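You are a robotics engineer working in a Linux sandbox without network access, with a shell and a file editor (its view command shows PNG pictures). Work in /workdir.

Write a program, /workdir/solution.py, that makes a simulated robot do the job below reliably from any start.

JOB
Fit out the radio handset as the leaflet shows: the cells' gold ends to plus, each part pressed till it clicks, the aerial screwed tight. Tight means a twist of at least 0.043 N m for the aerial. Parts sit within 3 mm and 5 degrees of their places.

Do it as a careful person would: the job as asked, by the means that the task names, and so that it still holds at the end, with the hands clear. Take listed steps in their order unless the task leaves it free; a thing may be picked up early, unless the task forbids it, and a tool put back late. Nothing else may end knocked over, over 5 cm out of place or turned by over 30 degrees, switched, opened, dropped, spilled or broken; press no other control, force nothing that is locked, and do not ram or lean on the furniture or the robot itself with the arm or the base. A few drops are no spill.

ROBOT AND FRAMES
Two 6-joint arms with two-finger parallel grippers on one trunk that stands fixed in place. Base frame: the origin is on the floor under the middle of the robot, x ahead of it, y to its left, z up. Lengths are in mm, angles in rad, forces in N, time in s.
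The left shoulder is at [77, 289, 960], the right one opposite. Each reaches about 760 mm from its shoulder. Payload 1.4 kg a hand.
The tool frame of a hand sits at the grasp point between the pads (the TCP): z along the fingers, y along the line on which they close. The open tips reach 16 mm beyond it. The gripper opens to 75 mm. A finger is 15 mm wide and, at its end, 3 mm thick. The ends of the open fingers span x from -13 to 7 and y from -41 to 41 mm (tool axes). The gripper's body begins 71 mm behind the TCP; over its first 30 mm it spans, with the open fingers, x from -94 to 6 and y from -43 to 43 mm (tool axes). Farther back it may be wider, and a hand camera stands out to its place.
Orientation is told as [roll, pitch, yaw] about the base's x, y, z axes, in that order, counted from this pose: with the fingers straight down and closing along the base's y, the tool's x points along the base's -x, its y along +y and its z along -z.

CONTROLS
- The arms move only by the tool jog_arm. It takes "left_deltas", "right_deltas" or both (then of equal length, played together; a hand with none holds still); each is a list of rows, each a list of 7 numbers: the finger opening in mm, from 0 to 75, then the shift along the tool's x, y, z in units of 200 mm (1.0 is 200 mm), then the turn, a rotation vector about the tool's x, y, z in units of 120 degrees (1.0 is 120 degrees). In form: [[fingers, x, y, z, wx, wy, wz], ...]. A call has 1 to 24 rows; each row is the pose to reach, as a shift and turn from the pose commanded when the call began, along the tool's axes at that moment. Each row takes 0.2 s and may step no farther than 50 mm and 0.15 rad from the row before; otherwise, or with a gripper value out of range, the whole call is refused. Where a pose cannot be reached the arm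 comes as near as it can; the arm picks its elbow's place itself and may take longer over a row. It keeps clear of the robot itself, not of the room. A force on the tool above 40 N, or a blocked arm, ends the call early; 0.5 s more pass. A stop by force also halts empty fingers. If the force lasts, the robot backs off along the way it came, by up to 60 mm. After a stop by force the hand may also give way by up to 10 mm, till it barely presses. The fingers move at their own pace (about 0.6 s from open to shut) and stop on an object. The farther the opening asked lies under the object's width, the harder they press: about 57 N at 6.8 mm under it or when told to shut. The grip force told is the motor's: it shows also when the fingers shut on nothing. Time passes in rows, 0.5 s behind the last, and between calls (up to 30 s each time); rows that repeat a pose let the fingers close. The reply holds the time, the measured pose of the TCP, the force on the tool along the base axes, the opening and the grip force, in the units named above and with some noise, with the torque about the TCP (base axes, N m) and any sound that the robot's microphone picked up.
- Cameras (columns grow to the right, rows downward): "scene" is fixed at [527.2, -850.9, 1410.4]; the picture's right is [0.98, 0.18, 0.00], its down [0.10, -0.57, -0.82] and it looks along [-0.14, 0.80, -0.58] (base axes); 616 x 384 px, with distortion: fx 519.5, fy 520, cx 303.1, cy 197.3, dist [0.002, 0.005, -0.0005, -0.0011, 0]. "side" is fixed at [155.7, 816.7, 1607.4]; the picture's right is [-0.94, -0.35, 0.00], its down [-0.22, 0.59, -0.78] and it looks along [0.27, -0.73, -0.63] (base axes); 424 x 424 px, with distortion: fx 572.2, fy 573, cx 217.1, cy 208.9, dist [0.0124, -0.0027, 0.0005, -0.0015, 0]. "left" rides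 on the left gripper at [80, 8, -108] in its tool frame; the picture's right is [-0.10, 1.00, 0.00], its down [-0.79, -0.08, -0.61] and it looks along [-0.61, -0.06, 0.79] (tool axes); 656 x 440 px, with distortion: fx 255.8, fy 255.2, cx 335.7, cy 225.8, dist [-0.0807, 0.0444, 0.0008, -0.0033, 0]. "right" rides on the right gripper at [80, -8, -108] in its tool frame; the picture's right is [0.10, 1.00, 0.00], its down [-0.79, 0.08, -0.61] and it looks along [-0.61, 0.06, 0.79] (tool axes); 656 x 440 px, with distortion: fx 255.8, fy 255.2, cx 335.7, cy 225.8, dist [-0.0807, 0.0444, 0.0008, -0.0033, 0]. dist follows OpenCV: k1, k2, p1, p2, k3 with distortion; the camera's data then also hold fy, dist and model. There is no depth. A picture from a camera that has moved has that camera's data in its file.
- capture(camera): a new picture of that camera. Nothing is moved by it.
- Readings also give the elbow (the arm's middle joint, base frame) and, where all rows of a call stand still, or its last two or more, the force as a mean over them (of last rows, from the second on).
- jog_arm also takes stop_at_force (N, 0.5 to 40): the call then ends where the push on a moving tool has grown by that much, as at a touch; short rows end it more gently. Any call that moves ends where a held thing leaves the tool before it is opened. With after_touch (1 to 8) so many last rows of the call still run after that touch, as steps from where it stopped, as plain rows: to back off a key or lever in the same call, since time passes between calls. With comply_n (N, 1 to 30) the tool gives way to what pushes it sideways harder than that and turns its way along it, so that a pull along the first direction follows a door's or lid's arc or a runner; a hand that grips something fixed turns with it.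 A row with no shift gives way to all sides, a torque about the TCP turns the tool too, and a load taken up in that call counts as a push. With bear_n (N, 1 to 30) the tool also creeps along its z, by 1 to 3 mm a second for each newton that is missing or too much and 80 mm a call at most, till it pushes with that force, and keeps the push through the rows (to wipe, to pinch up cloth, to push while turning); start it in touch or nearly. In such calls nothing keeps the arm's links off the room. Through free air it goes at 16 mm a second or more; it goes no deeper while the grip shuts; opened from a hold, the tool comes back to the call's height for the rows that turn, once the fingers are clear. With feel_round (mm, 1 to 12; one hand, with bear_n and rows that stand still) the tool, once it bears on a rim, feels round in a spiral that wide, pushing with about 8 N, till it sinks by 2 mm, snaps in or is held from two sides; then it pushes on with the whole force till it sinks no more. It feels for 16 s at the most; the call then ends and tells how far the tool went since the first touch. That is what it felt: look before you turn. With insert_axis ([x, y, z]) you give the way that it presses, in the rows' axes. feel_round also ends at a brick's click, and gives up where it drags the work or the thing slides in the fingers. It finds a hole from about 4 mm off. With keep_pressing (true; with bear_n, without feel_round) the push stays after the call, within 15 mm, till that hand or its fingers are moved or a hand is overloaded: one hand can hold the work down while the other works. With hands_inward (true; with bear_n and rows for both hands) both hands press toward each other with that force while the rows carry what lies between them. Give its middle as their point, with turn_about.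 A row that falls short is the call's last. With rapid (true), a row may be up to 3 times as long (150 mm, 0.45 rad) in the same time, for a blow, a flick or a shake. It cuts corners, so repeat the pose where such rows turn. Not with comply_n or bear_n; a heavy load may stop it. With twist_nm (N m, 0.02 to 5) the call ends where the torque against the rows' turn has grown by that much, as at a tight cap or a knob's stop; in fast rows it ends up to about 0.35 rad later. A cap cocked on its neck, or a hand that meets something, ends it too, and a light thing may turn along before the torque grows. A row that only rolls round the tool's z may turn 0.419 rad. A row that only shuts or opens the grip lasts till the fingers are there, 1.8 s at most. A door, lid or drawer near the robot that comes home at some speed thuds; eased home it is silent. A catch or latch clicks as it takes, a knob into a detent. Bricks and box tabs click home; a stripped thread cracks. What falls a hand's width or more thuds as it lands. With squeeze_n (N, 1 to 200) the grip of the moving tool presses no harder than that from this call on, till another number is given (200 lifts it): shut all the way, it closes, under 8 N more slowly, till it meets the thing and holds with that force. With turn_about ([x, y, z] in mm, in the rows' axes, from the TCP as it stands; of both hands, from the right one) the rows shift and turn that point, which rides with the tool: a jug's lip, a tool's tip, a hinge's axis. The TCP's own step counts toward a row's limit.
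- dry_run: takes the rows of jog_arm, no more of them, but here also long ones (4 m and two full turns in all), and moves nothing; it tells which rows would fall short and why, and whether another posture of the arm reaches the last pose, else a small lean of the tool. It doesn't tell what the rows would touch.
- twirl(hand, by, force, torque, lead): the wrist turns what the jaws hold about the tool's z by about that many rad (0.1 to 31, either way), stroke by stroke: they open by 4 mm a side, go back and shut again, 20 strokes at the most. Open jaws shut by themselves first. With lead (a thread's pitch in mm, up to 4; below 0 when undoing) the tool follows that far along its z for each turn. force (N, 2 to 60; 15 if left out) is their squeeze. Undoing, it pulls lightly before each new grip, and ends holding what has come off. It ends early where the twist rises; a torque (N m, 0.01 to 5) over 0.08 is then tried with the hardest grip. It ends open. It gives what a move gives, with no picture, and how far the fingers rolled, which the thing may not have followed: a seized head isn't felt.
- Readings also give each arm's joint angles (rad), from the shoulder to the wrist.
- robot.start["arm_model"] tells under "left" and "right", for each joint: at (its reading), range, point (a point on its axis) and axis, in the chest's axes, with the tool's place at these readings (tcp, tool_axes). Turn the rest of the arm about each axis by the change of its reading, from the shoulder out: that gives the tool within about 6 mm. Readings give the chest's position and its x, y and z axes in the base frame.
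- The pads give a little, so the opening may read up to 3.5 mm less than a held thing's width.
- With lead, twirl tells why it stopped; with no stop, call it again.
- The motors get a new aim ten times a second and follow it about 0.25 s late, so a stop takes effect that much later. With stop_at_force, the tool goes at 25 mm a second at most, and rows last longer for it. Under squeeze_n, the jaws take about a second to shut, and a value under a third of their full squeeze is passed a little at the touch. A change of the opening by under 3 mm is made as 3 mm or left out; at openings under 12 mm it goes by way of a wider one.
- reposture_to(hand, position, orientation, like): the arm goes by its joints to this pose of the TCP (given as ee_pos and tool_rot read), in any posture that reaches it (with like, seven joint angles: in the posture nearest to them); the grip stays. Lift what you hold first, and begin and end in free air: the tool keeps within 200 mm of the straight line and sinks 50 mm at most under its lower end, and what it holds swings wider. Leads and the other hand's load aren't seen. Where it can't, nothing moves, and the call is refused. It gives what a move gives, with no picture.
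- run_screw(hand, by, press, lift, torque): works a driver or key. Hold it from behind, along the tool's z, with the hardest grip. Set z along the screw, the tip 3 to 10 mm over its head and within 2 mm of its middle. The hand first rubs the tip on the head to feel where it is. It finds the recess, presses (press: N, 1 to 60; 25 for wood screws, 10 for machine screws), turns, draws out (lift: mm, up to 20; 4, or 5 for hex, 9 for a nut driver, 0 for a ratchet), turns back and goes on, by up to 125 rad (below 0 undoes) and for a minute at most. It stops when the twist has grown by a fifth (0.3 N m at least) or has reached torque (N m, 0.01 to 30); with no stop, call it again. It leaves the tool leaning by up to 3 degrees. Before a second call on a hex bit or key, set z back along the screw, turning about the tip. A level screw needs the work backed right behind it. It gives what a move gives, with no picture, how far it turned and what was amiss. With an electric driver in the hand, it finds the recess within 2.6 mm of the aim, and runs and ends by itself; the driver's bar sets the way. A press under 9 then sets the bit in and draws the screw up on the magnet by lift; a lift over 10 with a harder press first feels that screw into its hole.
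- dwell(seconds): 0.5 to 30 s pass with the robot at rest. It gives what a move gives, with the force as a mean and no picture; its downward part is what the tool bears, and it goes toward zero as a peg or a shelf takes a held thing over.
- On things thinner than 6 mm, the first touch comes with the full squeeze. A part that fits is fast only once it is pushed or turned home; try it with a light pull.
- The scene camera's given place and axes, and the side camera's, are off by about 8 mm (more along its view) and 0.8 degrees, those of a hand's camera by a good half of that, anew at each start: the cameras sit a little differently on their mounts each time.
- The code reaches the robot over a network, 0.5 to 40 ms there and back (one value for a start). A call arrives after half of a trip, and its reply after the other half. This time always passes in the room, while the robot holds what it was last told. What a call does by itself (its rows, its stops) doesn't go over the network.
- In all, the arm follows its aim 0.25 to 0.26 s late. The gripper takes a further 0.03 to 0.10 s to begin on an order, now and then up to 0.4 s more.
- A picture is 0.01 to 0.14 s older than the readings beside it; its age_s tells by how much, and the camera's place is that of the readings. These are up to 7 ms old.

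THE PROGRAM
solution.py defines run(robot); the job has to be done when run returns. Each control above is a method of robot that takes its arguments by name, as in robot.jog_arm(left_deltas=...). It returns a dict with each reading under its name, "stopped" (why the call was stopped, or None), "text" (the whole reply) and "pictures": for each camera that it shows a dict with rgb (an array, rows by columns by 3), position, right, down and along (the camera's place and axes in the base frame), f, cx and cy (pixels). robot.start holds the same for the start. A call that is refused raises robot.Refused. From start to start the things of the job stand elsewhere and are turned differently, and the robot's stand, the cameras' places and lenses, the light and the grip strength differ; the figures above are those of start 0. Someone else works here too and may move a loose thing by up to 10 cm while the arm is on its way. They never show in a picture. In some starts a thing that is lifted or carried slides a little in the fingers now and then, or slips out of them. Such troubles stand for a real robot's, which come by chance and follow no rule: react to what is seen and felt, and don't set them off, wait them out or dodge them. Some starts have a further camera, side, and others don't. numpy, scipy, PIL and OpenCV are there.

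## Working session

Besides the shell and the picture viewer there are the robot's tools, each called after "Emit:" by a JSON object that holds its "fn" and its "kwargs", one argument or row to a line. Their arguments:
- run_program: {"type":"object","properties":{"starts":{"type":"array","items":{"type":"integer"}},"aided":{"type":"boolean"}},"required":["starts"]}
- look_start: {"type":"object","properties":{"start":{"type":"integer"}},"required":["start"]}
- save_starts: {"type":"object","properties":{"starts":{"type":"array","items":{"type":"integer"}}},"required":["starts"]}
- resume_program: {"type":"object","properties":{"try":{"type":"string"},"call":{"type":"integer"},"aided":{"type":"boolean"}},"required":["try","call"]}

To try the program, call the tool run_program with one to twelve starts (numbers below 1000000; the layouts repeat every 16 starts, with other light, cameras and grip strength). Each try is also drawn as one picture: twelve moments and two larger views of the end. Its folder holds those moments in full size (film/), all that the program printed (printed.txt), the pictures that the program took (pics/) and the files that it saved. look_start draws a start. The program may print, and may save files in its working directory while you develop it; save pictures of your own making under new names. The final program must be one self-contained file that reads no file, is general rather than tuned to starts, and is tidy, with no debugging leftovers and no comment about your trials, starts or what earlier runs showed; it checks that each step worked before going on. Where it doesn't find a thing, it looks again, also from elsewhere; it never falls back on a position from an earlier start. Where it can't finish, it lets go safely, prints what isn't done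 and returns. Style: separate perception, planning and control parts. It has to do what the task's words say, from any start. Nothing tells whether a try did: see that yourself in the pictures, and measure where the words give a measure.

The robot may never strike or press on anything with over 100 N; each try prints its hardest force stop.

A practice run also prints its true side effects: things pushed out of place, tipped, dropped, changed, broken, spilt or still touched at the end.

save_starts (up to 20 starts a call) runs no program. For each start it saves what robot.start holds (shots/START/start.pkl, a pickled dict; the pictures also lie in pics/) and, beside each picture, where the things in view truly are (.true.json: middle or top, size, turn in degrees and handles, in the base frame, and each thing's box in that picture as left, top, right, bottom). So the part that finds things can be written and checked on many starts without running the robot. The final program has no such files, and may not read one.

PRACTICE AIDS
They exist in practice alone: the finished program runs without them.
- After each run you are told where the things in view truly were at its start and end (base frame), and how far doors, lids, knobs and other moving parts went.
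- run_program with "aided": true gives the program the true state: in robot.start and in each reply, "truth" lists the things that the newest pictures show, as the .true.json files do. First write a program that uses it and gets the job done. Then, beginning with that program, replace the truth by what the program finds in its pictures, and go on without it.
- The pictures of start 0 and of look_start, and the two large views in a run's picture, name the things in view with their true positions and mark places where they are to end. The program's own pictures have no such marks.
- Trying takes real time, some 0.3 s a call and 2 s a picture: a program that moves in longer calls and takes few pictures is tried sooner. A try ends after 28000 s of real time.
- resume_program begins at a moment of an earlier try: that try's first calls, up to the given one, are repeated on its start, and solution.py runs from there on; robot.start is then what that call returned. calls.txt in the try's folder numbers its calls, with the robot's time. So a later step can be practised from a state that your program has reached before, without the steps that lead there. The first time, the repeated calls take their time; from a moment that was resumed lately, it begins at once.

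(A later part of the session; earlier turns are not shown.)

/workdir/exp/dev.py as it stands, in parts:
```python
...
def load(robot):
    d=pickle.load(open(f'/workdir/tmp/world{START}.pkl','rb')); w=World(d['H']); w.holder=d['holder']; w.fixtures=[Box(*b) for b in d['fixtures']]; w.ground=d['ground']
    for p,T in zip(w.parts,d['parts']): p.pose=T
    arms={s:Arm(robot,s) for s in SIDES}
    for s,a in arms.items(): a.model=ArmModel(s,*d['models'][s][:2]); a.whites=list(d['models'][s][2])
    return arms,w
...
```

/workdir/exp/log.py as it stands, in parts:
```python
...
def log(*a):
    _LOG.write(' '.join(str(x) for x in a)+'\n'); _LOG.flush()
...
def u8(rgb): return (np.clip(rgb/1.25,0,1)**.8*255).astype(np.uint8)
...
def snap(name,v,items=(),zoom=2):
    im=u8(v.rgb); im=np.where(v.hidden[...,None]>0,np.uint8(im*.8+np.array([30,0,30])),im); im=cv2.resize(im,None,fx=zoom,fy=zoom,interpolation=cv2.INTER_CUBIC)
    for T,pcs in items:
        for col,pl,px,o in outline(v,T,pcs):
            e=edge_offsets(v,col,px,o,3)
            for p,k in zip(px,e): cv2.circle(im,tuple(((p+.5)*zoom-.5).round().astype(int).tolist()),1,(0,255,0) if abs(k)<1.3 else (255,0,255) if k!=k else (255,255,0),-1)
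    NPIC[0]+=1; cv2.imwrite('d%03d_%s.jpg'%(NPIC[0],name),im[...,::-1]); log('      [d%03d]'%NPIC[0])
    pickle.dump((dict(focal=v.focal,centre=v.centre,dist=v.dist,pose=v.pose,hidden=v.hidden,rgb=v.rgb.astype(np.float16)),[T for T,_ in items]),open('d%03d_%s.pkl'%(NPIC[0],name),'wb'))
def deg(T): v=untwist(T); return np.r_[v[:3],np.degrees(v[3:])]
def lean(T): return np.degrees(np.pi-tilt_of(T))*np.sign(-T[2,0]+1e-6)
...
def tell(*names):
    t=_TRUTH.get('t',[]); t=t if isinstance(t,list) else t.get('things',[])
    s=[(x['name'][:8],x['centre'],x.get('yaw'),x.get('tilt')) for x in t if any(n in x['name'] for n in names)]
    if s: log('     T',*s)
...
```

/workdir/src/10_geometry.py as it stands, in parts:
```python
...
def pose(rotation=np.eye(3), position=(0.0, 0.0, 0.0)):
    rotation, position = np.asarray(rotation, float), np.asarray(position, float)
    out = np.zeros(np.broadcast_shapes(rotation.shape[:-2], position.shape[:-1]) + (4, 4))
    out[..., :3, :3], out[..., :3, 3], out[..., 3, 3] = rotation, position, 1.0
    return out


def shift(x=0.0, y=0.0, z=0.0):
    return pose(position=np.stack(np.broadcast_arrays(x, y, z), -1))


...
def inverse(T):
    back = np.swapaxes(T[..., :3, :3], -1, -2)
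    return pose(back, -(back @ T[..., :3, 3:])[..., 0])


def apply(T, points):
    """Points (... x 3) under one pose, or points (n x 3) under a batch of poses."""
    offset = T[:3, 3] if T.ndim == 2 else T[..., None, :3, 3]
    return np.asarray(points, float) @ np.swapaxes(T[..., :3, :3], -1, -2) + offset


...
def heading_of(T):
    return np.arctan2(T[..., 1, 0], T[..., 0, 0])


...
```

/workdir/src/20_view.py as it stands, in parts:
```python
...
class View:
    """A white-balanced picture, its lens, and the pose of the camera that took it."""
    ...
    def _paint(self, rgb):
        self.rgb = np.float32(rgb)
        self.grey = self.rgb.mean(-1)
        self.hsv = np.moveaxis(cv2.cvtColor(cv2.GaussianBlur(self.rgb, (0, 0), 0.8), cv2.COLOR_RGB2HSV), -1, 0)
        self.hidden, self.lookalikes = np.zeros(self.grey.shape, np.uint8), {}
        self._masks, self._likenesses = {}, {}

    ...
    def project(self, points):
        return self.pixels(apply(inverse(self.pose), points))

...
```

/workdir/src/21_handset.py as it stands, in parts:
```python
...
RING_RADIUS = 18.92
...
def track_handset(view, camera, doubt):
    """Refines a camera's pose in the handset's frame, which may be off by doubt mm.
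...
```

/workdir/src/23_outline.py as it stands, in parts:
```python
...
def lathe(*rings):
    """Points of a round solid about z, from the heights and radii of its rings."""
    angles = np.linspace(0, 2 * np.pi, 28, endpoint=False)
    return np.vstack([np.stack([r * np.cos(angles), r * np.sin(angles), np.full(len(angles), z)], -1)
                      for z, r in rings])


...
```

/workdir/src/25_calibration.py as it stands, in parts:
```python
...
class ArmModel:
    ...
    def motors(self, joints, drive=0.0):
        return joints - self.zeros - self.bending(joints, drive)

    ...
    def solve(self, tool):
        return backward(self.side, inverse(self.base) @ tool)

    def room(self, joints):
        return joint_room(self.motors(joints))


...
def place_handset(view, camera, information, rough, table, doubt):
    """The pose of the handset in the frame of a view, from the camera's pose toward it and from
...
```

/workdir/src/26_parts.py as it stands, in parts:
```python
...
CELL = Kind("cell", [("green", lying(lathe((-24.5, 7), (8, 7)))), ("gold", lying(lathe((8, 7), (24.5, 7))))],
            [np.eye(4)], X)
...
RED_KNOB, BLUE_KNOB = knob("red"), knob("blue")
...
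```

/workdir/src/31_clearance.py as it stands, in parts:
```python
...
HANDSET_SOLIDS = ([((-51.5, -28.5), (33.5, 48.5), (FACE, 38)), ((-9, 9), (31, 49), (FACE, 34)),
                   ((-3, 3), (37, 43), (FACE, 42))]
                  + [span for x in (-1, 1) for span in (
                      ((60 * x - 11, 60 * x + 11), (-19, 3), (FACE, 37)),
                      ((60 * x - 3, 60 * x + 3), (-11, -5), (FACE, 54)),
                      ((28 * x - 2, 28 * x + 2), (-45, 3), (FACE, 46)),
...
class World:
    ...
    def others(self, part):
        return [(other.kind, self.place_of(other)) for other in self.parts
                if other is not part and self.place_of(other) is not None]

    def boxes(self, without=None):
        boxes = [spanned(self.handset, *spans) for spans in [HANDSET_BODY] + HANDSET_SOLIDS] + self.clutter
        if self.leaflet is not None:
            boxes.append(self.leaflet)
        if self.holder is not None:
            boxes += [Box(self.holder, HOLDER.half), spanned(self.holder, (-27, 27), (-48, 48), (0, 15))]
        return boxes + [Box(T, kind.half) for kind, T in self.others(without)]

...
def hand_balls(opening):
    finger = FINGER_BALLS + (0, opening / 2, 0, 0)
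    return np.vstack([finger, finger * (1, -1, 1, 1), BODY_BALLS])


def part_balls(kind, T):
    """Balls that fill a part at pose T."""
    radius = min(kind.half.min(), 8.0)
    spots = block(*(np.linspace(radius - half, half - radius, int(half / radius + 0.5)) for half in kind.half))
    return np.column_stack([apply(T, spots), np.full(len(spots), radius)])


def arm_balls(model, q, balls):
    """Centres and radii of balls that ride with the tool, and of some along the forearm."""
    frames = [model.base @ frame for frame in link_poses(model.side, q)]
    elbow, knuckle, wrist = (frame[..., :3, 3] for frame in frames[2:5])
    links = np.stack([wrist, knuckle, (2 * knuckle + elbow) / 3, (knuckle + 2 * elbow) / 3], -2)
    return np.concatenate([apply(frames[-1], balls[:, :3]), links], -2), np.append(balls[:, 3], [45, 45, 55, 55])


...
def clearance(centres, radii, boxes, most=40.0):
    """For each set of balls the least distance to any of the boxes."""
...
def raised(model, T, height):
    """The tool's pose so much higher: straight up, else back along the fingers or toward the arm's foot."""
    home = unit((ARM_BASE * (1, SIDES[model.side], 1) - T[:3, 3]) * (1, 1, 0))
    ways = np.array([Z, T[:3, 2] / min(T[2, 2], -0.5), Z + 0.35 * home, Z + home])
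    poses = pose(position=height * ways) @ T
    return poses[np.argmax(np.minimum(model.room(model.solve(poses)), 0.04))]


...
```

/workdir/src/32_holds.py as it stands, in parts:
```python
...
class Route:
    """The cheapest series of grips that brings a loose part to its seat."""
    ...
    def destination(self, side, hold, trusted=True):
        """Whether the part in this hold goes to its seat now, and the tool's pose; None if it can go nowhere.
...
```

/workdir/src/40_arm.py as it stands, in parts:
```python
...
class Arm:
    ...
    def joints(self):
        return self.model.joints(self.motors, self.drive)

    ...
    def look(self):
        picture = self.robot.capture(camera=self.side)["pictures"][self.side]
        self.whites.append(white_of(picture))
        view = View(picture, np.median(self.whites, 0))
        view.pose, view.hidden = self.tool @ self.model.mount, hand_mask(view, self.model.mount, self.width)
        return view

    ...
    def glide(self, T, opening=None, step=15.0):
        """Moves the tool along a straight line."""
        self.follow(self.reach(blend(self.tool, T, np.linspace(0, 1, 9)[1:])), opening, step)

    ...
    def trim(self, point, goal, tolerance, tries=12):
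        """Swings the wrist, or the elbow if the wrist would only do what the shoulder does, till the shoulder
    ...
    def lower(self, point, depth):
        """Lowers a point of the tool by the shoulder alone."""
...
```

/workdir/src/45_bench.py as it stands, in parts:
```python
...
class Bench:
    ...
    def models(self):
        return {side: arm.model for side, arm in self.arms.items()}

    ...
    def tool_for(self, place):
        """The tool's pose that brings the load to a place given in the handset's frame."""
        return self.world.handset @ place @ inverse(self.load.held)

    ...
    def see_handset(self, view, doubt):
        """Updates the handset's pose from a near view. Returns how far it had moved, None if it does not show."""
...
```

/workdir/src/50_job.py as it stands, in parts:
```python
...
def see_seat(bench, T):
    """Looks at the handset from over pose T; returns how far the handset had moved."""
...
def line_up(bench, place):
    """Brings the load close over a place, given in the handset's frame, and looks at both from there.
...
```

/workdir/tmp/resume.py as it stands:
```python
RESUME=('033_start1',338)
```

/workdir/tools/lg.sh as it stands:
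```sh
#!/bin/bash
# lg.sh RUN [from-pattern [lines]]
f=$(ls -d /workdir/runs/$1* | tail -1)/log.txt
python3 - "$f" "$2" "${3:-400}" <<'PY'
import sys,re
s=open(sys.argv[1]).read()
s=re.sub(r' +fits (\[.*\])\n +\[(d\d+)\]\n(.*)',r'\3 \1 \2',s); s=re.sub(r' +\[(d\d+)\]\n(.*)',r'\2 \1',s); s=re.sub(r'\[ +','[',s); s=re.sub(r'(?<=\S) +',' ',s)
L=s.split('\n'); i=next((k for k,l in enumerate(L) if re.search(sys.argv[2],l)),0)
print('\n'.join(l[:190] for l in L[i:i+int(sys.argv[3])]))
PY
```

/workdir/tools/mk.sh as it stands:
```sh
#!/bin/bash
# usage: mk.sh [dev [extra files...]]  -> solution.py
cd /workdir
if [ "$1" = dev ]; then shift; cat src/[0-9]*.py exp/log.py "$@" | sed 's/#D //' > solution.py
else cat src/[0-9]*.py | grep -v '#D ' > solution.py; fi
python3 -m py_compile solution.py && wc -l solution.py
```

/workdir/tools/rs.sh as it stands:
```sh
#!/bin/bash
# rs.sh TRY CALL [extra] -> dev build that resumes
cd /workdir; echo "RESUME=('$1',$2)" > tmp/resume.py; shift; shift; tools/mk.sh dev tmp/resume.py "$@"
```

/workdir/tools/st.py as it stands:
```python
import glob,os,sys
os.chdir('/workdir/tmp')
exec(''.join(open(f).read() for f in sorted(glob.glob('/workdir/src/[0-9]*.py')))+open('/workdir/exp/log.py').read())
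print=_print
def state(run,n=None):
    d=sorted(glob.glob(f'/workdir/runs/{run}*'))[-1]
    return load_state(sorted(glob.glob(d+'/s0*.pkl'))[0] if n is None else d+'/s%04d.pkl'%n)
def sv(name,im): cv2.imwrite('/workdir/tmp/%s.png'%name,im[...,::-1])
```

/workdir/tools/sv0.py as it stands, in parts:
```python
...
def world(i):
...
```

```bash
cd /workdir && cat > tmp/ov.py <<'EOF'
exec(open('/workdir/tools/st.py').read())
def loadview(f):
    d,Ts=pickle.load(open(f,'rb')); v=View.__new__(View); v.focal,v.centre,v.dist,v.pose=d['focal'],d['centre'],d['dist'],d['pose']; v._paint(np.float32(d['rgb'])); v.hidden=d['hidden']; return v,Ts
def crop(v,c,r=45,z=5,items=()):
    c=np.int32(c); im=u8(v.rgb)[c[1]-r:c[1]+r,c[0]-r:c[0]+r]; im=cv2.resize(im,None,fx=z,fy=z,interpolation=cv2.INTER_CUBIC)
    for pts,col in items:
        for p in v.project(pts): cv2.circle(im,tuple(((p-c+r+.5)*z-.5).round().astype(int).tolist()),1,col,-1)
    return im
EOF
cat > tmp/t1.py <<'EOF'
exec(open('/workdir/tmp/ov.py').read())
b=state('038_start9',277); H=b.world.handset; ims=[]
for n in (38,39,40,45,51,56,57,63):
    v,(T,)=loadview('/workdir/runs/038_start9/d%03d_held.pkl'%n)
    f=track_handset(v,inverse(H)@v.pose,6.0)
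    H2=place_handset(v,*f,H,b.world.table,6.0); H3=v.pose@inverse(f[0])
    print(n,deg(inverse(H)@H2),deg(inverse(H)@H3),(inverse(H2)@T)[:3,3]-(60,-8,54.1))
    ring=lathe((30,RING_RADIUS))+(60,-8,0); st=lathe((54,2.5),(42,2.5))+(60,-8,0)
    ims.append(crop(v,v.project(apply(T,(0,0,-10))),items=[(apply(H2,ring),(255,255,0)),(apply(H2,st),(255,0,0)),(apply(T,BLUE_KNOB.points),(0,255,0))]))
sv('a',np.vstack([np.hstack(ims[:4]),np.hstack(ims[4:])]))
EOF
python3 tmp/t1.py
```

```text
38 [-0.7  0.6  1.2  0.1  0.4  0.3] [-0.6  0.8  1.4  0.4  0.4  0.3] [ 5.0 -2.4 40.9]
39 [-0.0  1.4 -0.3 -0.0  0.3  0.3] [-0.1  1.4 -0.4  0.1  0.4  0.3] [-2.3  0.9 18.5]
40 [ 0.2  1.4 -0.3  0.0  0.3  0.3] [ 0.1  1.5 -0.4  0.1  0.3  0.2] [-2.9  1.1 15.6]
45 [ 0.2  1.6 -0.5  0.0  0.3  0.3] [ 0.1  1.7 -0.7  0.2  0.3  0.3] [-0.6  2.7 16.4]
51 [ 0.5  1.7  0.1 -0.1  0.2  0.3] [ 0.4  1.6 -0.0 -0.1  0.3  0.3] [ 1.6  3.1 16.1]
56 [ 0.5  0.4 -0.4 -0.1  0.3  0.3] [ 0.4  0.4 -0.3  0.0  0.6  0.4] [ 1.4 -0.3 47.0]
57 [ 0.7  0.6 -0.3 -0.1  0.1  0.3] [ 0.7  0.6 -0.3 -0.1  0.1  0.3] [-1.0  1.6 15.3]
63 [ 0.7  0.6 -0.7 -0.2  0.1  0.3] [ 0.7  0.6 -0.8 -0.2 -0.0  0.3] [-2.8 -0.2 14.9]
```

View /workdir/tmp/a.png

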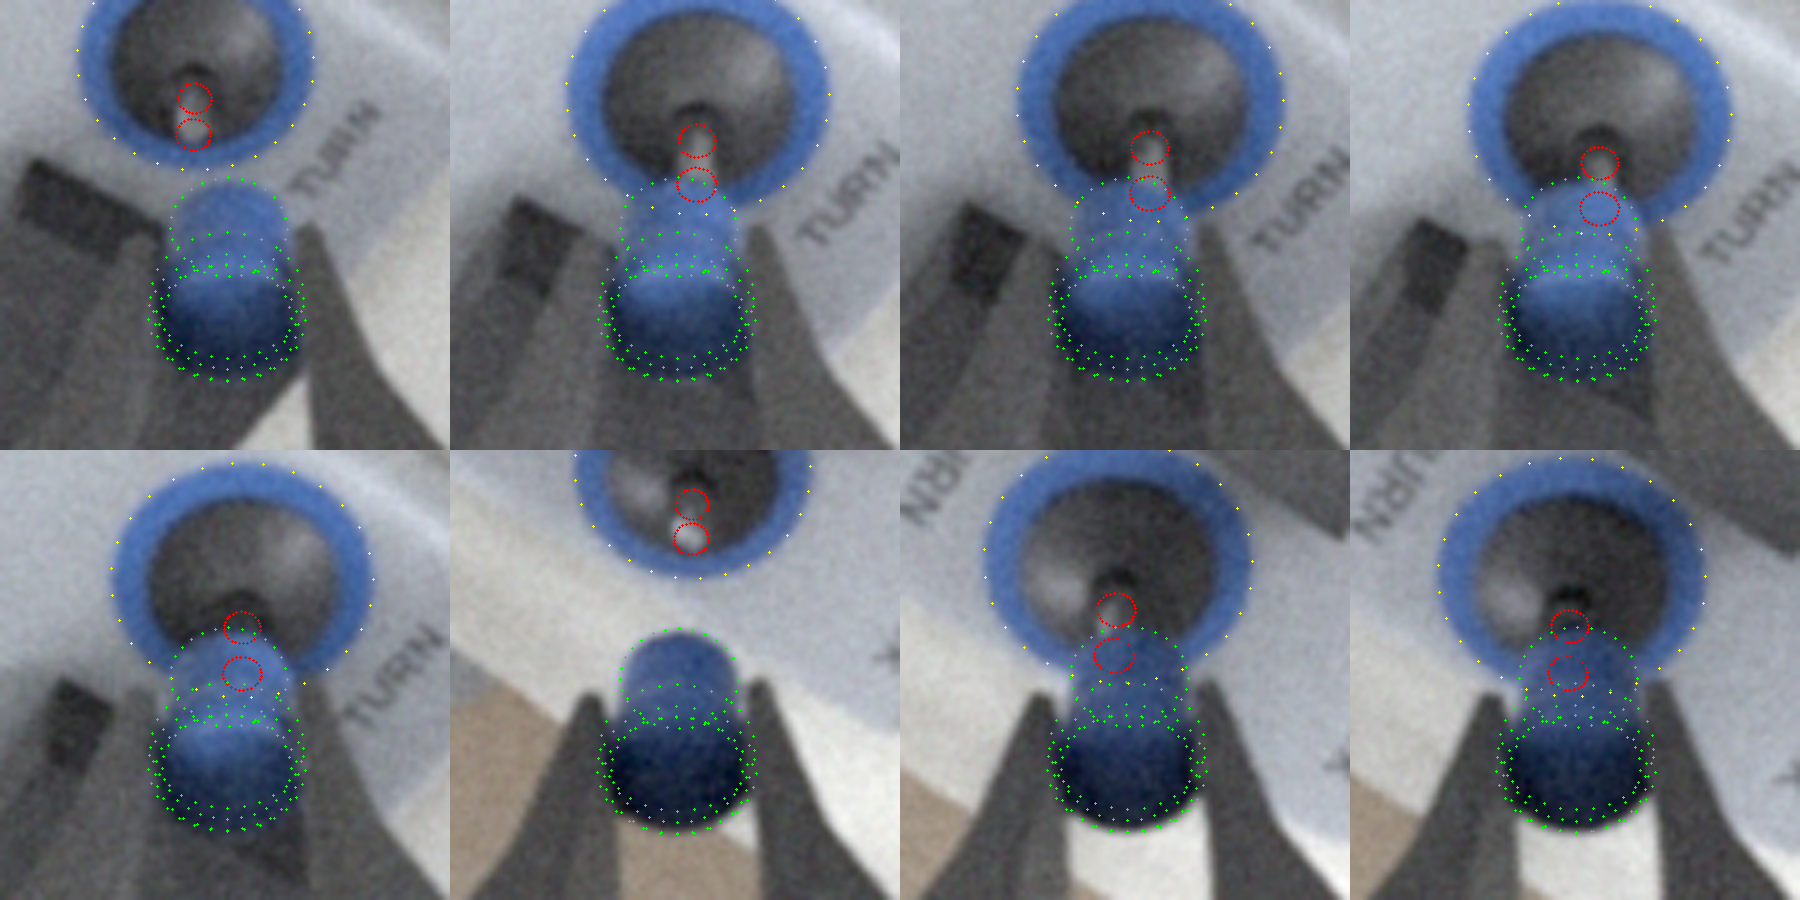

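```bash
cd /workdir && cat > tmp/h.py <<'EOF'
def hook(bench):
    part=bench.load.part; arm,load,world=bench.arm,bench.load,bench.world
    seats,tool=Route(bench.models,world,part).destination(arm.side,load.hold._replace(tool=inverse(load.held)),True)
    seat=pose((inverse(world.handset)@tool@load.held)[:3,:3],part.seat[:3,3])
    see_seat(bench,shift(z=part.travel)@tool)
    log('heading',np.degrees(heading_of(world.handset)),'q',np.degrees(arm.motors))
    def show(tag):
        H=world.handset; v=arm.look(); a=(inverse(H)@arm.tool@load.held-seat)[:3,3]
        bench.see_handset(v,3.0); c=(inverse(world.handset)@arm.tool@load.held-seat)[:3,3]; world.handset=H
        log('  ',tag,'motors',a,'seen',c,'diff',c-a,'drive',arm.drive,'m0 %.1f'%(arm.motors[0]*1000),arm.force); snap(tag,v,[(arm.tool@load.held,part.kind.pieces)]); tell('blue','handset')
    for k in range(3):
        mouth=shift(z=part.travel)@seat
        arm.glide(bench.tool_for(shift(z=17)@mouth))
        foot=line_up(bench,mouth); show('hover')
        goal=apply(bench.tool_for(mouth),foot)
        arm.trim(foot,goal,0.3); show('trimmed')
        arm.lower(foot,apply(arm.tool,foot)[2]-goal[2]-1.5); show('near')
        if k==2:
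            arm.lower(foot,4); show('lowered')
    return True
EOF
tools/rs.sh 038_start9 277 tmp/h.py
```

```text
2340 solution.py
```

Emit:
{"fn": "resume_program", "kwargs": {
  "try": "038_start9",
  "call": 277,
  "aided": true
}}

```text
start 9: the program ran to its end; ended at 642 s after 60 calls; force stops 0; side effects: hs blue is still touched; picture: runs/039_start9/film.png
truly, at the start (base frame, mm): radio handset middle [490.0, -35.0, 767.0], turned -174.0 degrees; green cell middle [617.0, -245.0, 747.0], turned -139.0 degrees; green cell middle [413.0, -303.0, 747.0], turned 174.0 degrees; cell cover middle [612.0, 108.0, 752.0], turned 169.0 degrees; crystal middle [484.0, 147.0, 744.0], turned 34.0 degrees; red stick knob middle [398.0, 132.0, 750.0], turned -85.0 degrees; blue stick knob middle [507.0, 77.0, 750.0], turned -156.0 degrees; aerial middle [639.0, -173.0, 798.0], turned -89.0 degrees; yellow two-by-two sloped brick middle [455.0, -465.0, 752.0], turned 87.0 degrees; black two-by-two sloped brick middle [455.0, -375.0, 752.0], turned 94.0 degrees; red two-by-two sloped brick middle [530.0, -465.0, 752.0], turned 92.0 degrees; toy wheel middle [535.0, -561.0, 754.0], turned to 0.0 degrees (shut 0.0, open 360.0); black two-by-two sloped brick middle [530.0, -375.0, 752.0], turned 97.0 degrees; dark grey wheeled base middle [575.0, -610.0, 758.0], turned -90.0 degrees; grey two-by-four building plate middle [605.0, -465.0, 745.0], turned -82.0 degrees; toy wheel middle [615.0, -561.0, 754.0], turned to 0.0 degrees (shut 0.0, open 360.0)
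truly, at the end (base frame, mm): radio handset middle [486.0, -36.0, 767.0], turned -174.0 degrees; green cell middle [485.0, -30.0, 781.0], turned -174.0 degrees; cell cover middle [484.0, -15.0, 782.0], turned -174.0 degrees; crystal middle [530.0, -72.0, 782.0], turned 6.0 degrees; red stick knob middle [545.0, -21.0, 794.0], turned -149.0 degrees; blue stick knob middle [428.0, -35.0, 804.0], turned -174.0 degrees; aerial middle [639.0, -173.0, 798.0], turned -89.0 degrees; cell holder middle [587.0, -174.0, 750.0], turned -89.0 degrees; black two-by-two sloped brick middle [455.0, -375.0, 752.0], turned 94.0 degrees; leaflet middle [791.0, -46.0, 873.0], turned -88.0 degrees; black two-by-two sloped brick middle [530.0, -375.0, 752.0], turned 97.0 degrees; red two-by-two sloped brick middle [605.0, -375.0, 752.0], turned -90.0 degrees; yellow two-by-two sloped brick middle [455.0, -465.0, 752.0], turned 87.0 degrees; red two-by-two sloped brick middle [530.0, -465.0, 752.0], turned 92.0 degrees
truly, parts that move: toy wheel turns from 0 (shut) to 360 (open) degrees: 0 at the start, 0 to 0 on the way, 0 at the end; toy wheel turns from 0 (shut) to 360 (open) degrees: 0 at the start, 0 to 0 on the way, 0 at the end; toy wheel turns from 0 (shut) to 360 (open) degrees: 0 at the start, 0 to 0 on the way, 0 at the end
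```

```bash
cd /workdir; tools/lg.sh 039 | grep -v 'handset moved\|path' | cut -c1-200
```

```text
    held False [0.1 -0.2 0.1] [0.1 -0.2 0.0] w 15.9 [0.77, 0.62, 0.62, 0.62] d001
heading -171.24873341839262 q [39.9 53.8 54.1 67.2 91.5 85.7]
    held None [0.0 0.0 0.0] [0.0 0.0 0.0] w 15.9 [0.0, -0.15, -0.15, -0.15] d002
   hover motors [-1.7 0.3 15.2] seen [-1.8 0.6 15.1] diff [-0.2 0.3 -0.0] drive [-1.0 1.0 1.0 -1.0 -1.0 1.0] m0 689.3 [-1.1 0.5 1.0]
     T ('radio ha', [486.0, -36.0, 767.0], -174.0, 0) ('blue sti', [428.0, -33.0, 809.0], -174.0, 0) d003
        trim [-1.3 -0.5] 5.8 [3, 4]
        trim [1.3 -0.7] 6.1 [3, 4]
        trim [-1.1 0.4] 6.3 [3, 4]
        trim [2.5 -2.4] 6.1 [3, 4]
        trim [-1.0 0.1] 6.3 [3, 4]
        trim [-1.9 1.1] 6.3 [3, 4]
        trim [0.1 -0.3] 6.4 [3, 4]
   trimmed motors [-1.5 1.4 16.4] seen [-1.5 1.6 15.7] diff [0.0 0.3 -0.7] drive [-1.0 1.0 1.0 -1.0 1.0 1.0] m0 689.1 [-1.4 0.5 -0.1]
     T ('radio ha', [486.0, -36.0, 767.0], -174.0, 0) ('blue sti', [428.0, -34.0, 810.0], -174.0, 0) d004
   near motors [-0.4 1.1 10.2] seen [-0.8 0.8 10.3] diff [-0.4 -0.3 0.1] drive [-1.0 1.0 1.0 -1.0 1.0 1.0] m0 689.8 [-1.7 1.2 1.4]
     T ('radio ha', [486.0, -36.0, 767.0], -174.0, 0) ('blue sti', [427.0, -34.0, 804.0], -174.0, 1) d005
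    held None [0.0 0.0 0.0] [0.0 0.0 0.0] w 16.2 [0.0, -0.15, -0.15, -0.15] d006
   hover motors [-1.0 0.9 16.3] seen [-1.2 1.0 16.0] diff [-0.2 0.2 -0.2] drive [-1.0 1.0 1.0 -1.0 -1.0 1.0] m0 689.1 [-0.8 0.3 1.4]
     T ('radio ha', [486.0, -36.0, 767.0], -174.0, 0) ('blue sti', [428.0, -34.0, 810.0], -174.0, 0) d007
        trim [-1.0 0.4] 7.4 [3, 4]
        trim [-0.5 0.1] 7.5 [3, 4]
        trim [0.7 -0.5] 7.5 [3, 4]
        trim [-0.2 0.6] 7.4 [3, 4]
        trim [0.8 -1.1] 7.2 [3, 4]
        trim [0.9 -0.3] 7.6 [3, 4]
        trim [-1.6 0.9] 7.5 [3, 4]
        trim [-1.1 0.2] 7.4 [3, 4]
        trim [2.5 -1.3] 7.5 [3, 4]
        trim [2.5 -1.4] 7.5 [3, 4]
        trim [-0.0 -0.5] 7.3 [3, 4]
   trimmed motors [-1.8 1.3 17.3] seen [-1.9 1.4 16.3] diff [-0.1 0.0 -1.0] drive [-1.0 1.0 1.0 -1.0 1.0 1.0] m0 689.7 [-0.9 0.5 -0.1]
     T ('radio ha', [486.0, -36.0, 767.0], -174.0, 0) ('blue sti', [428.0, -34.0, 810.0], -174.0, 0) d008
   near motors [-1.1 1.1 10.6] seen [-1.7 1.0 10.1] diff [-0.5 -0.1 -0.5] drive [-1.0 1.0 1.0 -1.0 1.0 1.0] m0 689.9 [-0.3 0.7 1.3]
     T ('radio ha', [486.0, -36.0, 767.0], -174.0, 0) ('blue sti', [428.0, -34.0, 804.0], -174.0, 0) d009
    held None [0.0 0.0 0.0] [0.0 0.0 0.0] w 16.2 [0.0, -0.15, -0.15, -0.15] d010
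   hover motors [-0.8 1.6 14.8] seen [-0.9 1.8 14.7] diff [-0.0 0.2 -0.1] drive [-1.0 1.0 1.0 -1.0 -1.0 1.0] m0 691.7 [-1.4 1.0 1.0]
     T ('radio ha', [486.0, -36.0, 767.0], -174.0, 0) ('blue sti', [427.0, -35.0, 809.0], -174.0, 0) d011
        trim [-1.2 1.7] 5.8 [3, 4]
        trim [-0.4 0.4] 5.5 [3, 4]
        trim [1.1 -1.2] 5.5 [3, 4]
        trim [-0.7 1.3] 5.8 [3, 4]
        trim [0.6 -0.4] 5.5 [3, 4]
        trim [0.7 -0.4] 5.7 [3, 4]
        trim [-0.4 0.4] 5.6 [3, 4]
        trim [1.4 -0.8] 5.8 [3, 4]
        trim [-0.2 0.2] 5.7 [3, 4]
   trimmed motors [-1.4 1.7 15.6] seen [-1.3 1.5 14.8] diff [0.1 -0.2 -0.8] drive [-1.0 1.0 1.0 -1.0 1.0 1.0] m0 691.3 [-1.4 1.0 0.0]
     T ('radio ha', [486.0, -36.0, 767.0], -174.0, 0) ('blue sti', [428.0, -34.0, 809.0], -174.0, 0) d012
   near motors [-0.8 1.2 10.6] seen [-1.4 1.5 10.3] diff [-0.6 0.3 -0.3] drive [-1.0 1.0 1.0 -1.0 1.0 1.0] m0 691.5 [-5.7 3.1 0.0]
     T ('radio ha', [486.0, -36.0, 767.0], -174.0, 0) ('blue sti', [428.0, -34.0, 804.0], -174.0, 0) d013
   lowered motors [-1.3 2.2 9.9] seen [-1.7 1.8 10.0] diff [-0.4 -0.5 0.2] drive [-1.0 1.0 1.0 -1.0 1.0 1.0] m0 692.3 [-1.6 -0.4 2.8]
     T ('radio ha', [486.0, -36.0, 767.0], -174.0, 0) ('blue sti', [428.0, -35.0, 804.0], -174.0, 0) d014
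```

```bash
cd /workdir && cat > tmp/h.py <<'EOF'
def hook(bench):
    part=bench.load.part; arm,load,world=bench.arm,bench.load,bench.world
    seats,tool=Route(bench.models,world,part).destination(arm.side,load.hold._replace(tool=inverse(load.held)),True)
    seat=pose((inverse(world.handset)@tool@load.held)[:3,:3],part.seat[:3,3])
    see_seat(bench,shift(z=part.travel)@tool)
    _play=arm.play
    def play(aims,*a,**k):
        m=arm.motors; _play(aims,*a,**k)
        log('      play',len(aims),'moved',(arm.motors-m)*1000,'lag',(arm.aim-arm.motors)*1000,'off',(inverse(world.handset)@arm.tool@load.held-seat)[:3,3],arm.force)
    for k in range(3):
        mouth=shift(z=part.travel+5)@seat
        arm.glide(bench.tool_for(shift(z=17)@mouth))
        foot=line_up(bench,mouth); arm.play=play
        goal=apply(bench.tool_for(mouth),foot)
        arm.trim(foot,goal,0.3); log('lower')
        arm.lower(foot,apply(arm.tool,foot)[2]-goal[2]); log('dwell'); arm.play([arm.aim]*10); del arm.play
    return True
EOF
tools/rs.sh 038_start9 277 tmp/h.py
```

```text
2337 solution.py
```

Emit:
{"fn": "resume_program", "kwargs": {
  "try": "038_start9",
  "call": 277
}}

```text
start 9: the program ran to its end; ended at 628 s after 45 calls; force stops 0; side effects: hs blue is still touched; picture: runs/040_start9/film.png
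truly, at the start (base frame, mm): radio handset middle [490.0, -35.0, 767.0], turned -174.0 degrees; green cell middle [617.0, -245.0, 747.0], turned -139.0 degrees; green cell middle [413.0, -303.0, 747.0], turned 174.0 degrees; cell cover middle [612.0, 108.0, 752.0], turned 169.0 degrees; crystal middle [484.0, 147.0, 744.0], turned 34.0 degrees; red stick knob middle [398.0, 132.0, 750.0], turned -85.0 degrees; blue stick knob middle [507.0, 77.0, 750.0], turned -156.0 degrees; aerial middle [639.0, -173.0, 798.0], turned -89.0 degrees; yellow two-by-two sloped brick middle [455.0, -465.0, 752.0], turned 87.0 degrees; black two-by-two sloped brick middle [455.0, -375.0, 752.0], turned 94.0 degrees; red two-by-two sloped brick middle [530.0, -465.0, 752.0], turned 92.0 degrees; toy wheel middle [535.0, -561.0, 754.0], turned to 0.0 degrees (shut 0.0, open 360.0); black two-by-two sloped brick middle [530.0, -375.0, 752.0], turned 97.0 degrees; dark grey wheeled base middle [575.0, -610.0, 758.0], turned -90.0 degrees; grey two-by-four building plate middle [605.0, -465.0, 745.0], turned -82.0 degrees; toy wheel middle [615.0, -561.0, 754.0], turned to 0.0 degrees (shut 0.0, open 360.0)
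truly, at the end (base frame, mm): radio handset middle [486.0, -36.0, 767.0], turned -174.0 degrees; cell cover middle [484.0, -15.0, 782.0], turned -174.0 degrees; crystal middle [530.0, -72.0, 782.0], turned 6.0 degrees; red stick knob middle [545.0, -21.0, 794.0], turned -149.0 degrees; blue stick knob middle [427.0, -33.0, 805.0], turned -174.0 degrees; aerial middle [639.0, -173.0, 798.0], turned -89.0 degrees; cell holder middle [587.0, -174.0, 750.0], turned -89.0 degrees; black two-by-two sloped brick middle [455.0, -375.0, 752.0], turned 94.0 degrees; leaflet middle [791.0, -46.0, 873.0], turned -88.0 degrees; black two-by-two sloped brick middle [530.0, -375.0, 752.0], turned 97.0 degrees; red two-by-two sloped brick middle [605.0, -375.0, 752.0], turned -90.0 degrees; yellow two-by-two sloped brick middle [455.0, -465.0, 752.0], turned 87.0 degrees; red two-by-two sloped brick middle [530.0, -465.0, 752.0], turned 92.0 degrees
truly, parts that move: toy wheel turns from 0 (shut) to 360 (open) degrees: 0 at the start, 0 to 0 on the way, 0 at the end; toy wheel turns from 0 (shut) to 360 (open) degrees: 0 at the start, 0 to 0 on the way, 0 at the end
```

```bash
cd /workdir && tools/lg.sh 040 | grep -v 'handset moved\|path\|held' | cut -c1-200
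```

```text
      play 2 moved [-0.2 -1.3 -1.3 -2.5 1.0 -0.3] lag [-2.5 9.7 -7.7 -2.3 -5.5 4.2] off [-2.6 1.6 21.5] [1.1 -1.5 0.3]
        trim [-1.2 -0.2] 6.5 [3, 4]
      play 10 moved [0.7 -0.0 -1.6 1.6 0.9 0.5] lag [-3.4 8.4 -7.4 -5.8 9.7 3.4] off [-2.2 1.9 21.8] [-0.4 0.1 0.2]
        trim [-0.6 0.5] 7.0 [3, 4]
      play 10 moved [-0.1 -0.2 1.1 7.5 -0.4 0.2] lag [-2.6 8.6 -10.1 -11.3 4.9 3.7] off [-0.8 0.2 21.7] [-1.9 1.2 -0.1]
        trim [1.2 -0.8] 6.8 [3, 4]
      play 10 moved [-0.5 0.2 -3.0 -2.1 -0.3 0.2] lag [-2.2 8.2 -6.0 -10.9 4.8 3.7] off [-2.0 1.1 22.4] [-1.6 1.3 -0.1]
        trim [0.1 -0.2] 7.5 [3, 4]
lower
      play 5 moved [0.8 8.6 3.8 -3.5 0.1 -0.0] lag [-3.5 30.0 -12.8 -1.3 4.4 3.9] off [-0.4 0.7 17.6] [-3.1 2.4 0.4]
      play 2 moved [-0.2 15.6 0.1 0.9 -0.8 -0.2] lag [-3.3 22.0 -12.9 -2.1 5.2 4.1] off [1.4 -1.1 10.4] [-4.7 3.5 -0.4]
dwell
      play 10 moved [0.0 0.0 0.0 0.0 0.0 0.0] lag [-3.3 22.0 -12.9 -2.1 5.2 4.1] off [1.2 -1.4 10.2] [-5.3 4.3 -0.1]
      play 2 moved [-0.1 -1.8 0.3 -0.3 1.9 -0.4] lag [-2.6 10.2 -9.3 -4.5 -6.4 4.3] off [-2.8 0.4 21.0] [-0.5 1.0 0.2]
        trim [-1.3 -1.3] 6.0 [3, 4]
      play 10 moved [0.0 -0.9 0.6 -1.6 -5.1 0.4] lag [-2.7 9.3 -9.6 -3.2 10.6 3.5] off [-2.2 1.4 21.5] [-1.4 1.0 -0.1]
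        trim [-0.4 0.2] 6.7 [3, 4]
      play 10 moved [0.1 0.2 -0.5 5.5 0.3 0.3] lag [-2.8 8.2 -8.5 -11.9 4.2 3.6] off [-1.3 0.5 21.5] [-1.7 1.3 0.2]
        trim [0.7 -0.6] 6.7 [3, 4]
      play 10 moved [-0.4 -0.2 0.3 -3.5 0.0 -0.4] lag [-2.3 8.6 -9.3 -8.6 4.5 4.3] off [-2.1 0.8 21.6] [-1.1 1.1 -0.2]
        trim [-0.1 -0.2] 6.7 [3, 4]
lower
      play 5 moved [0.6 2.1 0.3 -5.8 -0.4 0.4] lag [-3.3 34.8 -9.3 1.0 4.9 3.5] off [-2.5 2.5 20.7] [-1.1 0.8 0.7]
      play 2 moved [-0.3 15.7 0.4 -1.8 -0.9 0.1] lag [-3.0 31.4 -9.6 2.8 5.8 3.4] off [-1.2 1.1 13.3] [-1.1 0.4 0.4]
dwell
      play 10 moved [0.0 0.0 0.0 0.0 0.0 0.0] lag [-3.0 31.4 -9.6 2.8 5.8 3.4] off [-1.4 0.8 13.2] [-1.0 0.6 1.4]
      play 2 moved [-0.4 -1.4 -0.2 -1.2 0.2 -0.5] lag [-2.3 9.8 -8.8 -3.6 -4.7 4.4] off [-1.8 1.9 21.1] [-0.9 1.7 0.6]
        trim [-0.6 0.4] 6.1 [3, 4]
      play 10 moved [0.4 -0.5 0.4 -6.0 0.5 -0.1] lag [-3.1 8.9 -9.4 1.7 -5.0 4.0] off [-3.2 2.9 21.1] [1.2 -1.0 0.5]
        trim [-1.7 1.4] 6.2 [3, 4]
      play 10 moved [1.1 0.8 -1.4 8.7 0.4 -0.2] lag [-3.8 7.6 -7.6 -5.4 -4.9 4.1] off [-1.2 1.7 21.0] [0.5 -0.6 0.2]
        trim [0.2 0.5] 6.2 [3, 4]
      play 10 moved [-1.3 0.1 -4.1 0.7 6.9 -0.4] lag [-1.4 8.3 -4.9 -5.5 10.4 4.3] off [-3.3 1.2 21.9] [0.6 -0.3 0.8]
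        trim [-1.2 -0.0] 7.0 [3, 4]
      play 10 moved [0.1 -0.3 0.1 0.2 -0.0 0.1] lag [-2.8 8.7 -9.1 -1.7 7.0 3.8] off [-2.9 1.5 22.0] [0.8 -0.8 0.6]
        trim [-1.1 -0.0] 7.1 [3, 4]
      play 10 moved [0.1 -0.7 1.5 8.0 -4.6 0.7] lag [-2.8 9.1 -10.5 -9.0 11.1 3.2] off [-0.5 0.4 22.1] [-0.6 0.6 0.3]
        trim [1.5 -0.8] 7.3 [3, 4]
      play 10 moved [0.4 -0.3 1.3 1.9 3.5 -1.3] lag [-3.1 8.7 -10.3 -12.8 8.1 5.2] off [-0.2 -0.5 21.8] [-3.0 2.4 -0.1]
        trim [1.8 -1.7] 6.9 [3, 4]
      play 10 moved [-0.1 -0.4 1.3 -0.6 0.8 1.3] lag [-2.6 8.8 -10.3 -15.1 7.8 2.6] off [-0.4 -0.8 21.6] [-4.1 3.4 -0.7]
        trim [1.7 -1.9] 6.8 [3, 4]
      play 10 moved [0.2 1.2 -2.3 -7.9 -2.9 0.2] lag [-2.9 7.2 -6.7 -9.5 10.0 3.7] off [-1.6 1.5 21.7] [-1.8 1.5 -0.1]
        trim [0.1 0.2] 6.9 [3, 4]
lower
      play 5 moved [-0.5 7.9 0.7 -6.2 -1.6 -0.2] lag [-2.2 29.3 -9.7 1.4 6.1 4.1] off [-1.8 2.3 18.1] [-3.0 2.0 1.0]
      play 2 moved [0.3 2.5 0.7 0.3 0.1 0.3] lag [-2.6 33.8 -10.4 1.1 6.0 3.8] off [-1.2 1.9 16.8] [-0.5 1.2 1.1]
      play 2 moved [-0.5 11.7 1.4 -0.9 0.8 -1.5] lag [-2.1 26.5 -11.8 2.0 5.2 5.3] off [-0.2 0.2 11.0] [-4.5 3.6 0.4]
dwell
      play 10 moved [0.0 0.0 0.0 0.0 0.0 0.0] lag [-2.1 26.5 -11.8 2.0 5.2 5.3] off [-0.6 -0.4 10.8] [-4.0 3.3 0.2]
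```

```bash
cd /workdir && tools/lg.sh 038_start9 'take blue' 330 | grep  'lowered\|sunk' | cut -c1-100 | head -26 | paste - - | cut -c1-170; echo; for s in 4 5 7 8 9 10; do echo "start $s"; tools/lg.sh 038_start$s calibrated 3000 | grep 'deliver.*seat\|lowered\|try' | grep -v cell | sed 's/\] \[.*//' | awk '/deliver/{printf "\n%s %s lean %s:",$2,$3,$(NF-3)} /lowered/{printf " (%s %s %s)",$2,$3,$4} /try/{printf "->%s",$NF}' | cut -c1-220; echo; done
```

```text
    lowered [-0.4 0.8 9.7 0.0 -0.5 -0.1] [-5.2 4.4 3.1] w 15.9 	    sunk [-1.0 1.5 9.1 0.3 -0.3 -0.1] [3.1 -1.7 8.6] w 15.9 
    lowered [-1.4 0.2 9.4 -0.3 -0.2 0.2] [-4.8 4.8 3.2] w 16.2 	    sunk [-1.6 1.2 9.2 0.0 -0.1 0.2] [2.2 -1.5 8.6] w 16.2 
    lowered [0.4 2.4 9.2 -0.3 -0.3 -0.1] [-6.0 5.4 2.9] w 16.2 	    sunk [-0.7 3.3 9.0 0.1 -0.5 0.2] [4.3 -2.5 9.8] w 16.2 
    lowered [-0.5 0.8 9.5 -0.0 -0.3 -0.0] [-1.2 1.4 3.5] w 16.2 	    sunk [-0.6 2.0 8.9 0.3 -0.2 0.1] [4.6 -1.7 10.9] w 16.2 
    lowered [-1.2 2.5 9.3 -0.4 -0.4 -0.3] [-2.8 2.9 3.3] w 16.2 	    sunk [-1.6 3.2 9.1 -0.2 -0.1 -0.2] [3.5 -1.7 8.5] w 16.2 
    lowered [-3.0 -0.4 9.3 -0.9 -0.5 0.1] [-5.0 4.9 2.4] w 16.2 	    sunk [-3.7 -0.2 9.0 -0.8 -0.4 0.2] [2.0 0.3 6.9] w 16.2 
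    lowered [2.1 2.5 9.4 -0.3 -0.7 -0.3] [-5.5 6.0 3.0] w 16.2 	    sunk [1.1 2.9 9.2 -0.1 -0.6 -0.2] [1.7 -0.9 7.8] w 16.2 
    lowered [-1.0 -1.0 9.1 -0.6 -0.3 -0.2] [-4.2 3.9 2.7] w 16.2 	    sunk [-1.3 -0.4 8.6 -0.5 -0.3 -0.0] [1.3 -1.0 7.1] w 16.2 
    lowered [-0.4 3.6 9.4 -0.3 -0.5 0.2] [0.9 0.4 2.6] w 16.2 	    sunk [-0.8 3.9 8.5 -0.1 -0.3 0.2] [4.1 -2.8 9.3] w 16.2 
    lowered [-2.5 1.6 9.1 -0.4 -0.6 -0.3] [-5.0 4.2 1.0] w 16.2 	    sunk [-1.7 3.5 8.7 -0.1 -0.5 -0.3] [4.5 -2.4 9.3] w 16.2 
    lowered [3.0 -0.9 9.2 -1.1 -1.0 0.0] [-4.8 4.3 1.9] w 16.2 	    sunk [1.8 -0.4 8.7 -0.9 -0.8 0.2] [2.9 -0.5 9.2] w 16.2 
    lowered [-4.2 -0.9 8.7 -0.4 0.1 0.1] [-2.6 2.6 2.8] w 16.2 	    sunk [-4.8 -0.6 8.3 -0.3 0.3 0.3] [1.2 0.4 6.3] w 16.2 
    lowered [2.4 3.3 9.0 -0.2 -0.6 0.1] [-1.0 0.9 1.1] w 16.2 	    sunk [1.2 3.2 8.4 -0.2 -0.4 0.3] [2.3 -0.9 6.8] w 16.2 

start 4

cover seat lean 22: ([1.1 -0.0 14.0)->1.0
crystal seat lean 6: ([0.3 0.8 5.8)->0.8
red knob lean 0: ([0.1 1.3 6.2)->0.6
blue knob lean 30: ([0.1 0.7 7.9)->3.1
aerial seat lean 23: ([-0.2 0.2 4.0)->3.4

start 5

cover seat lean -7: ([-0.4 -1.2 21.5)->19.4 ([0.5 -2.8 20.4)->17.3 ([-1.7 0.2 14.9)->3.6
crystal seat lean 14: ([0.6 0.6 6.5)->6.5 ([0.5 -0.8 4.7)->-0.0
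red knob lean 23: ([-0.3 -0.5 8.1)->0.6
blue knob lean 22: ([-0.2 0.4 8.6)->0.3
aerial seat lean 23: ([-0.6 -1.2 8.6)->8.3 ([0.1 -5.4 8.8)->8.1 ([-1.3 0.5 7.8)->3.1

start 7

cover seat lean 22: ([-0.2 -0.1 15.5)->0.5
crystal seat lean 14: ([-0.6 -1.4 6.8)->6.4 ([-0.1 0.6 4.9)->-0.1
red knob lean -0: ([0.5 -1.1 4.8)->1.7
blue knob lean -7: ([0.2 -0.6 6.4)->1.2
aerial seat lean 30: ([-0.4 0.9 8.3)->3.4

start 8

cover seat lean 1: ([-0.2 -0.5 14.8)->1.2
crystal seat lean 6: ([-0.1 0.3 6.2)->1.0
red knob lean 23: ([0.1 -0.2 8.9)->0.9
blue knob lean 0: ([0.4 -0.3 8.0)->0.4
aerial seat lean 22: ([-2.1 1.8 10.0)->9.4 ([-2.6 2.0 9.8)->9.4 ([0.8 0.2 4.8)->4.1

start 9

cover seat lean 23: ([-0.4 -0.9 13.5)->0.6
crystal seat lean -44: ([-0.5 0.3 7.5)->2.2
red knob lean 30: ([0.3 -0.2 6.8)->0.8
blue knob lean -0: ([-0.4 0.8 9.7)->9.1 ([-1.4 0.2 9.4)->9.2 ([0.4 2.4 9.2)->9.0 ([-0.5 0.8 9.5)->8.9 ([-1.2 2.5 9.3)->9.1 ([-3.0 -0.4 9.3)->9.0 ([2.1 2.5 9.4)->9.2 ([-1.0 -1.0 9.1)->8.6 ([-0.4 3.6 9.4)->8.5 ([-2.5 1.6 9
blue knob lean -0: ([-0.6 1.7 9.7)->9.7 ([0.9 1.9 9.7)->9.5 ([-1.3 0.2 10.0)->9.7 ([-1.1 2.4 9.9)->9.4 ([1.0 -1.2 10.2)->9.8 ([2.0 1.7 10.1)->9.6 ([-1.5 -1.9 5.8)->1.7
aerial seat lean 30: ([-0.7 -0.4 8.0)->2.7

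start 10

cover seat lean 37: ([0.4 0.5 15.3)->1.7
crystal seat lean 6: ([-0.3 -0.0 6.9)->6.6 ([0.2 -2.7 7.3)->7.1 ([-0.9 0.8 0.3)->0.4
red knob lean 23: ([-0.1 -0.1 8.6)->0.4
blue knob lean 22: ([0.1 0.6 4.4)->0.8
aerial seat lean 23: ([-0.0 -1.3 8.5)->8.0 ([0.4 -2.2 8.5)->8.0 ([-1.7 0.5 3.6)->3.1
```

```bash
cd /workdir && cat > tmp/t1.py <<'EOF'
exec(open('/workdir/tools/st.py').read())
def names(w,part): 
    n=['body']+['solid']*len(HANDSET_SOLIDS)+['clutter']*len(w.clutter)+['leaflet']*(w.leaflet is not None)+['holder','holder2']*(w.holder is not None)+[k.name for k,_ in w.others(part)]; return n
b=state('038_start7',74); w=b.world; part=w.parts[0]
grip=Route(b.models,w,part).grip([]); m=b.models[grip.side]
print(grip.side,grip.tool[:3,3],lean(grip.tool),'cam',(grip.tool@m.mount)[:3,3],'leaflet',w.leaflet.pose[:3,3],w.leaflet.half)
for h in (0,10,20,30,40,60,80,100):
    T=raised(m,grip.tool,h) if h else grip.tool; q=m.solve(T); c,r=arm_balls(m,q[None],hand_balls(30)); g=[clearance(c,r,[x])[0] for x in w.boxes(part)]
    print(h,T[:3,3],'room %.2f'%m.room(q),[(n,round(x,1)) for n,x in zip(names(w,part),g) if x<15])
for n in (107,108,109):
    b=state('038_start7',n); w=b.world; m=b.arm.model; l=b.load; balls=np.vstack([hand_balls(13),part_balls(CELL,l.held)])
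    c,r=arm_balls(m,b.arm.joints[None],balls); g=[clearance(c,r,[x])[0] for x in w.boxes(l.part)]
    print(n,b.arm.tool[:3,3],'room %.2f'%m.room(b.arm.joints),[(n,round(x,1)) for n,x in zip(names(w,l.part),g) if x<15],'cam',(b.arm.tool@m.mount)[:3,3])
EOF
python3 tmp/t1.py
```

```text
right [571.4 -90.4 760.8] -13.364072863107458 cam [ 574.1 -161.4  882.3] leaflet [ 807.7 -195.9  860.9] [469.7 160.0  41.5]
0 [571.4 -90.4 760.8] room 0.20 [('body', np.float64(9.1)), ('holder', np.float64(2.2))]
10 [571.4 -90.4 770.8] room 0.19 [('holder', np.float64(6.3))]
20 [571.4 -90.4 780.8] room 0.17 [('holder', np.float64(14.8))]
30 [571.4 -90.4 790.8] room 0.16 []
40 [571.4 -90.4 800.8] room 0.13 []
60 [571.4 -90.4 820.8] room 0.07 []
80 [553.2 -84.9 840.8] room 0.22 []
100 [548.6 -83.6 860.8] room 0.20 []
107 [564.6 -94.5 790.0] room 0.06 [] cam [ 521.8 -182.0  891.6]
108 [556.1 -99.4 824.3] room 0.09 [('aerial', np.float64(11.3))] cam [ 514.2 -186.5  926.7]
109 [ 546.5 -104.2  854.5] room 0.07 [('aerial', np.float64(0.8))] cam [ 506.3 -190.3  958.3]
```

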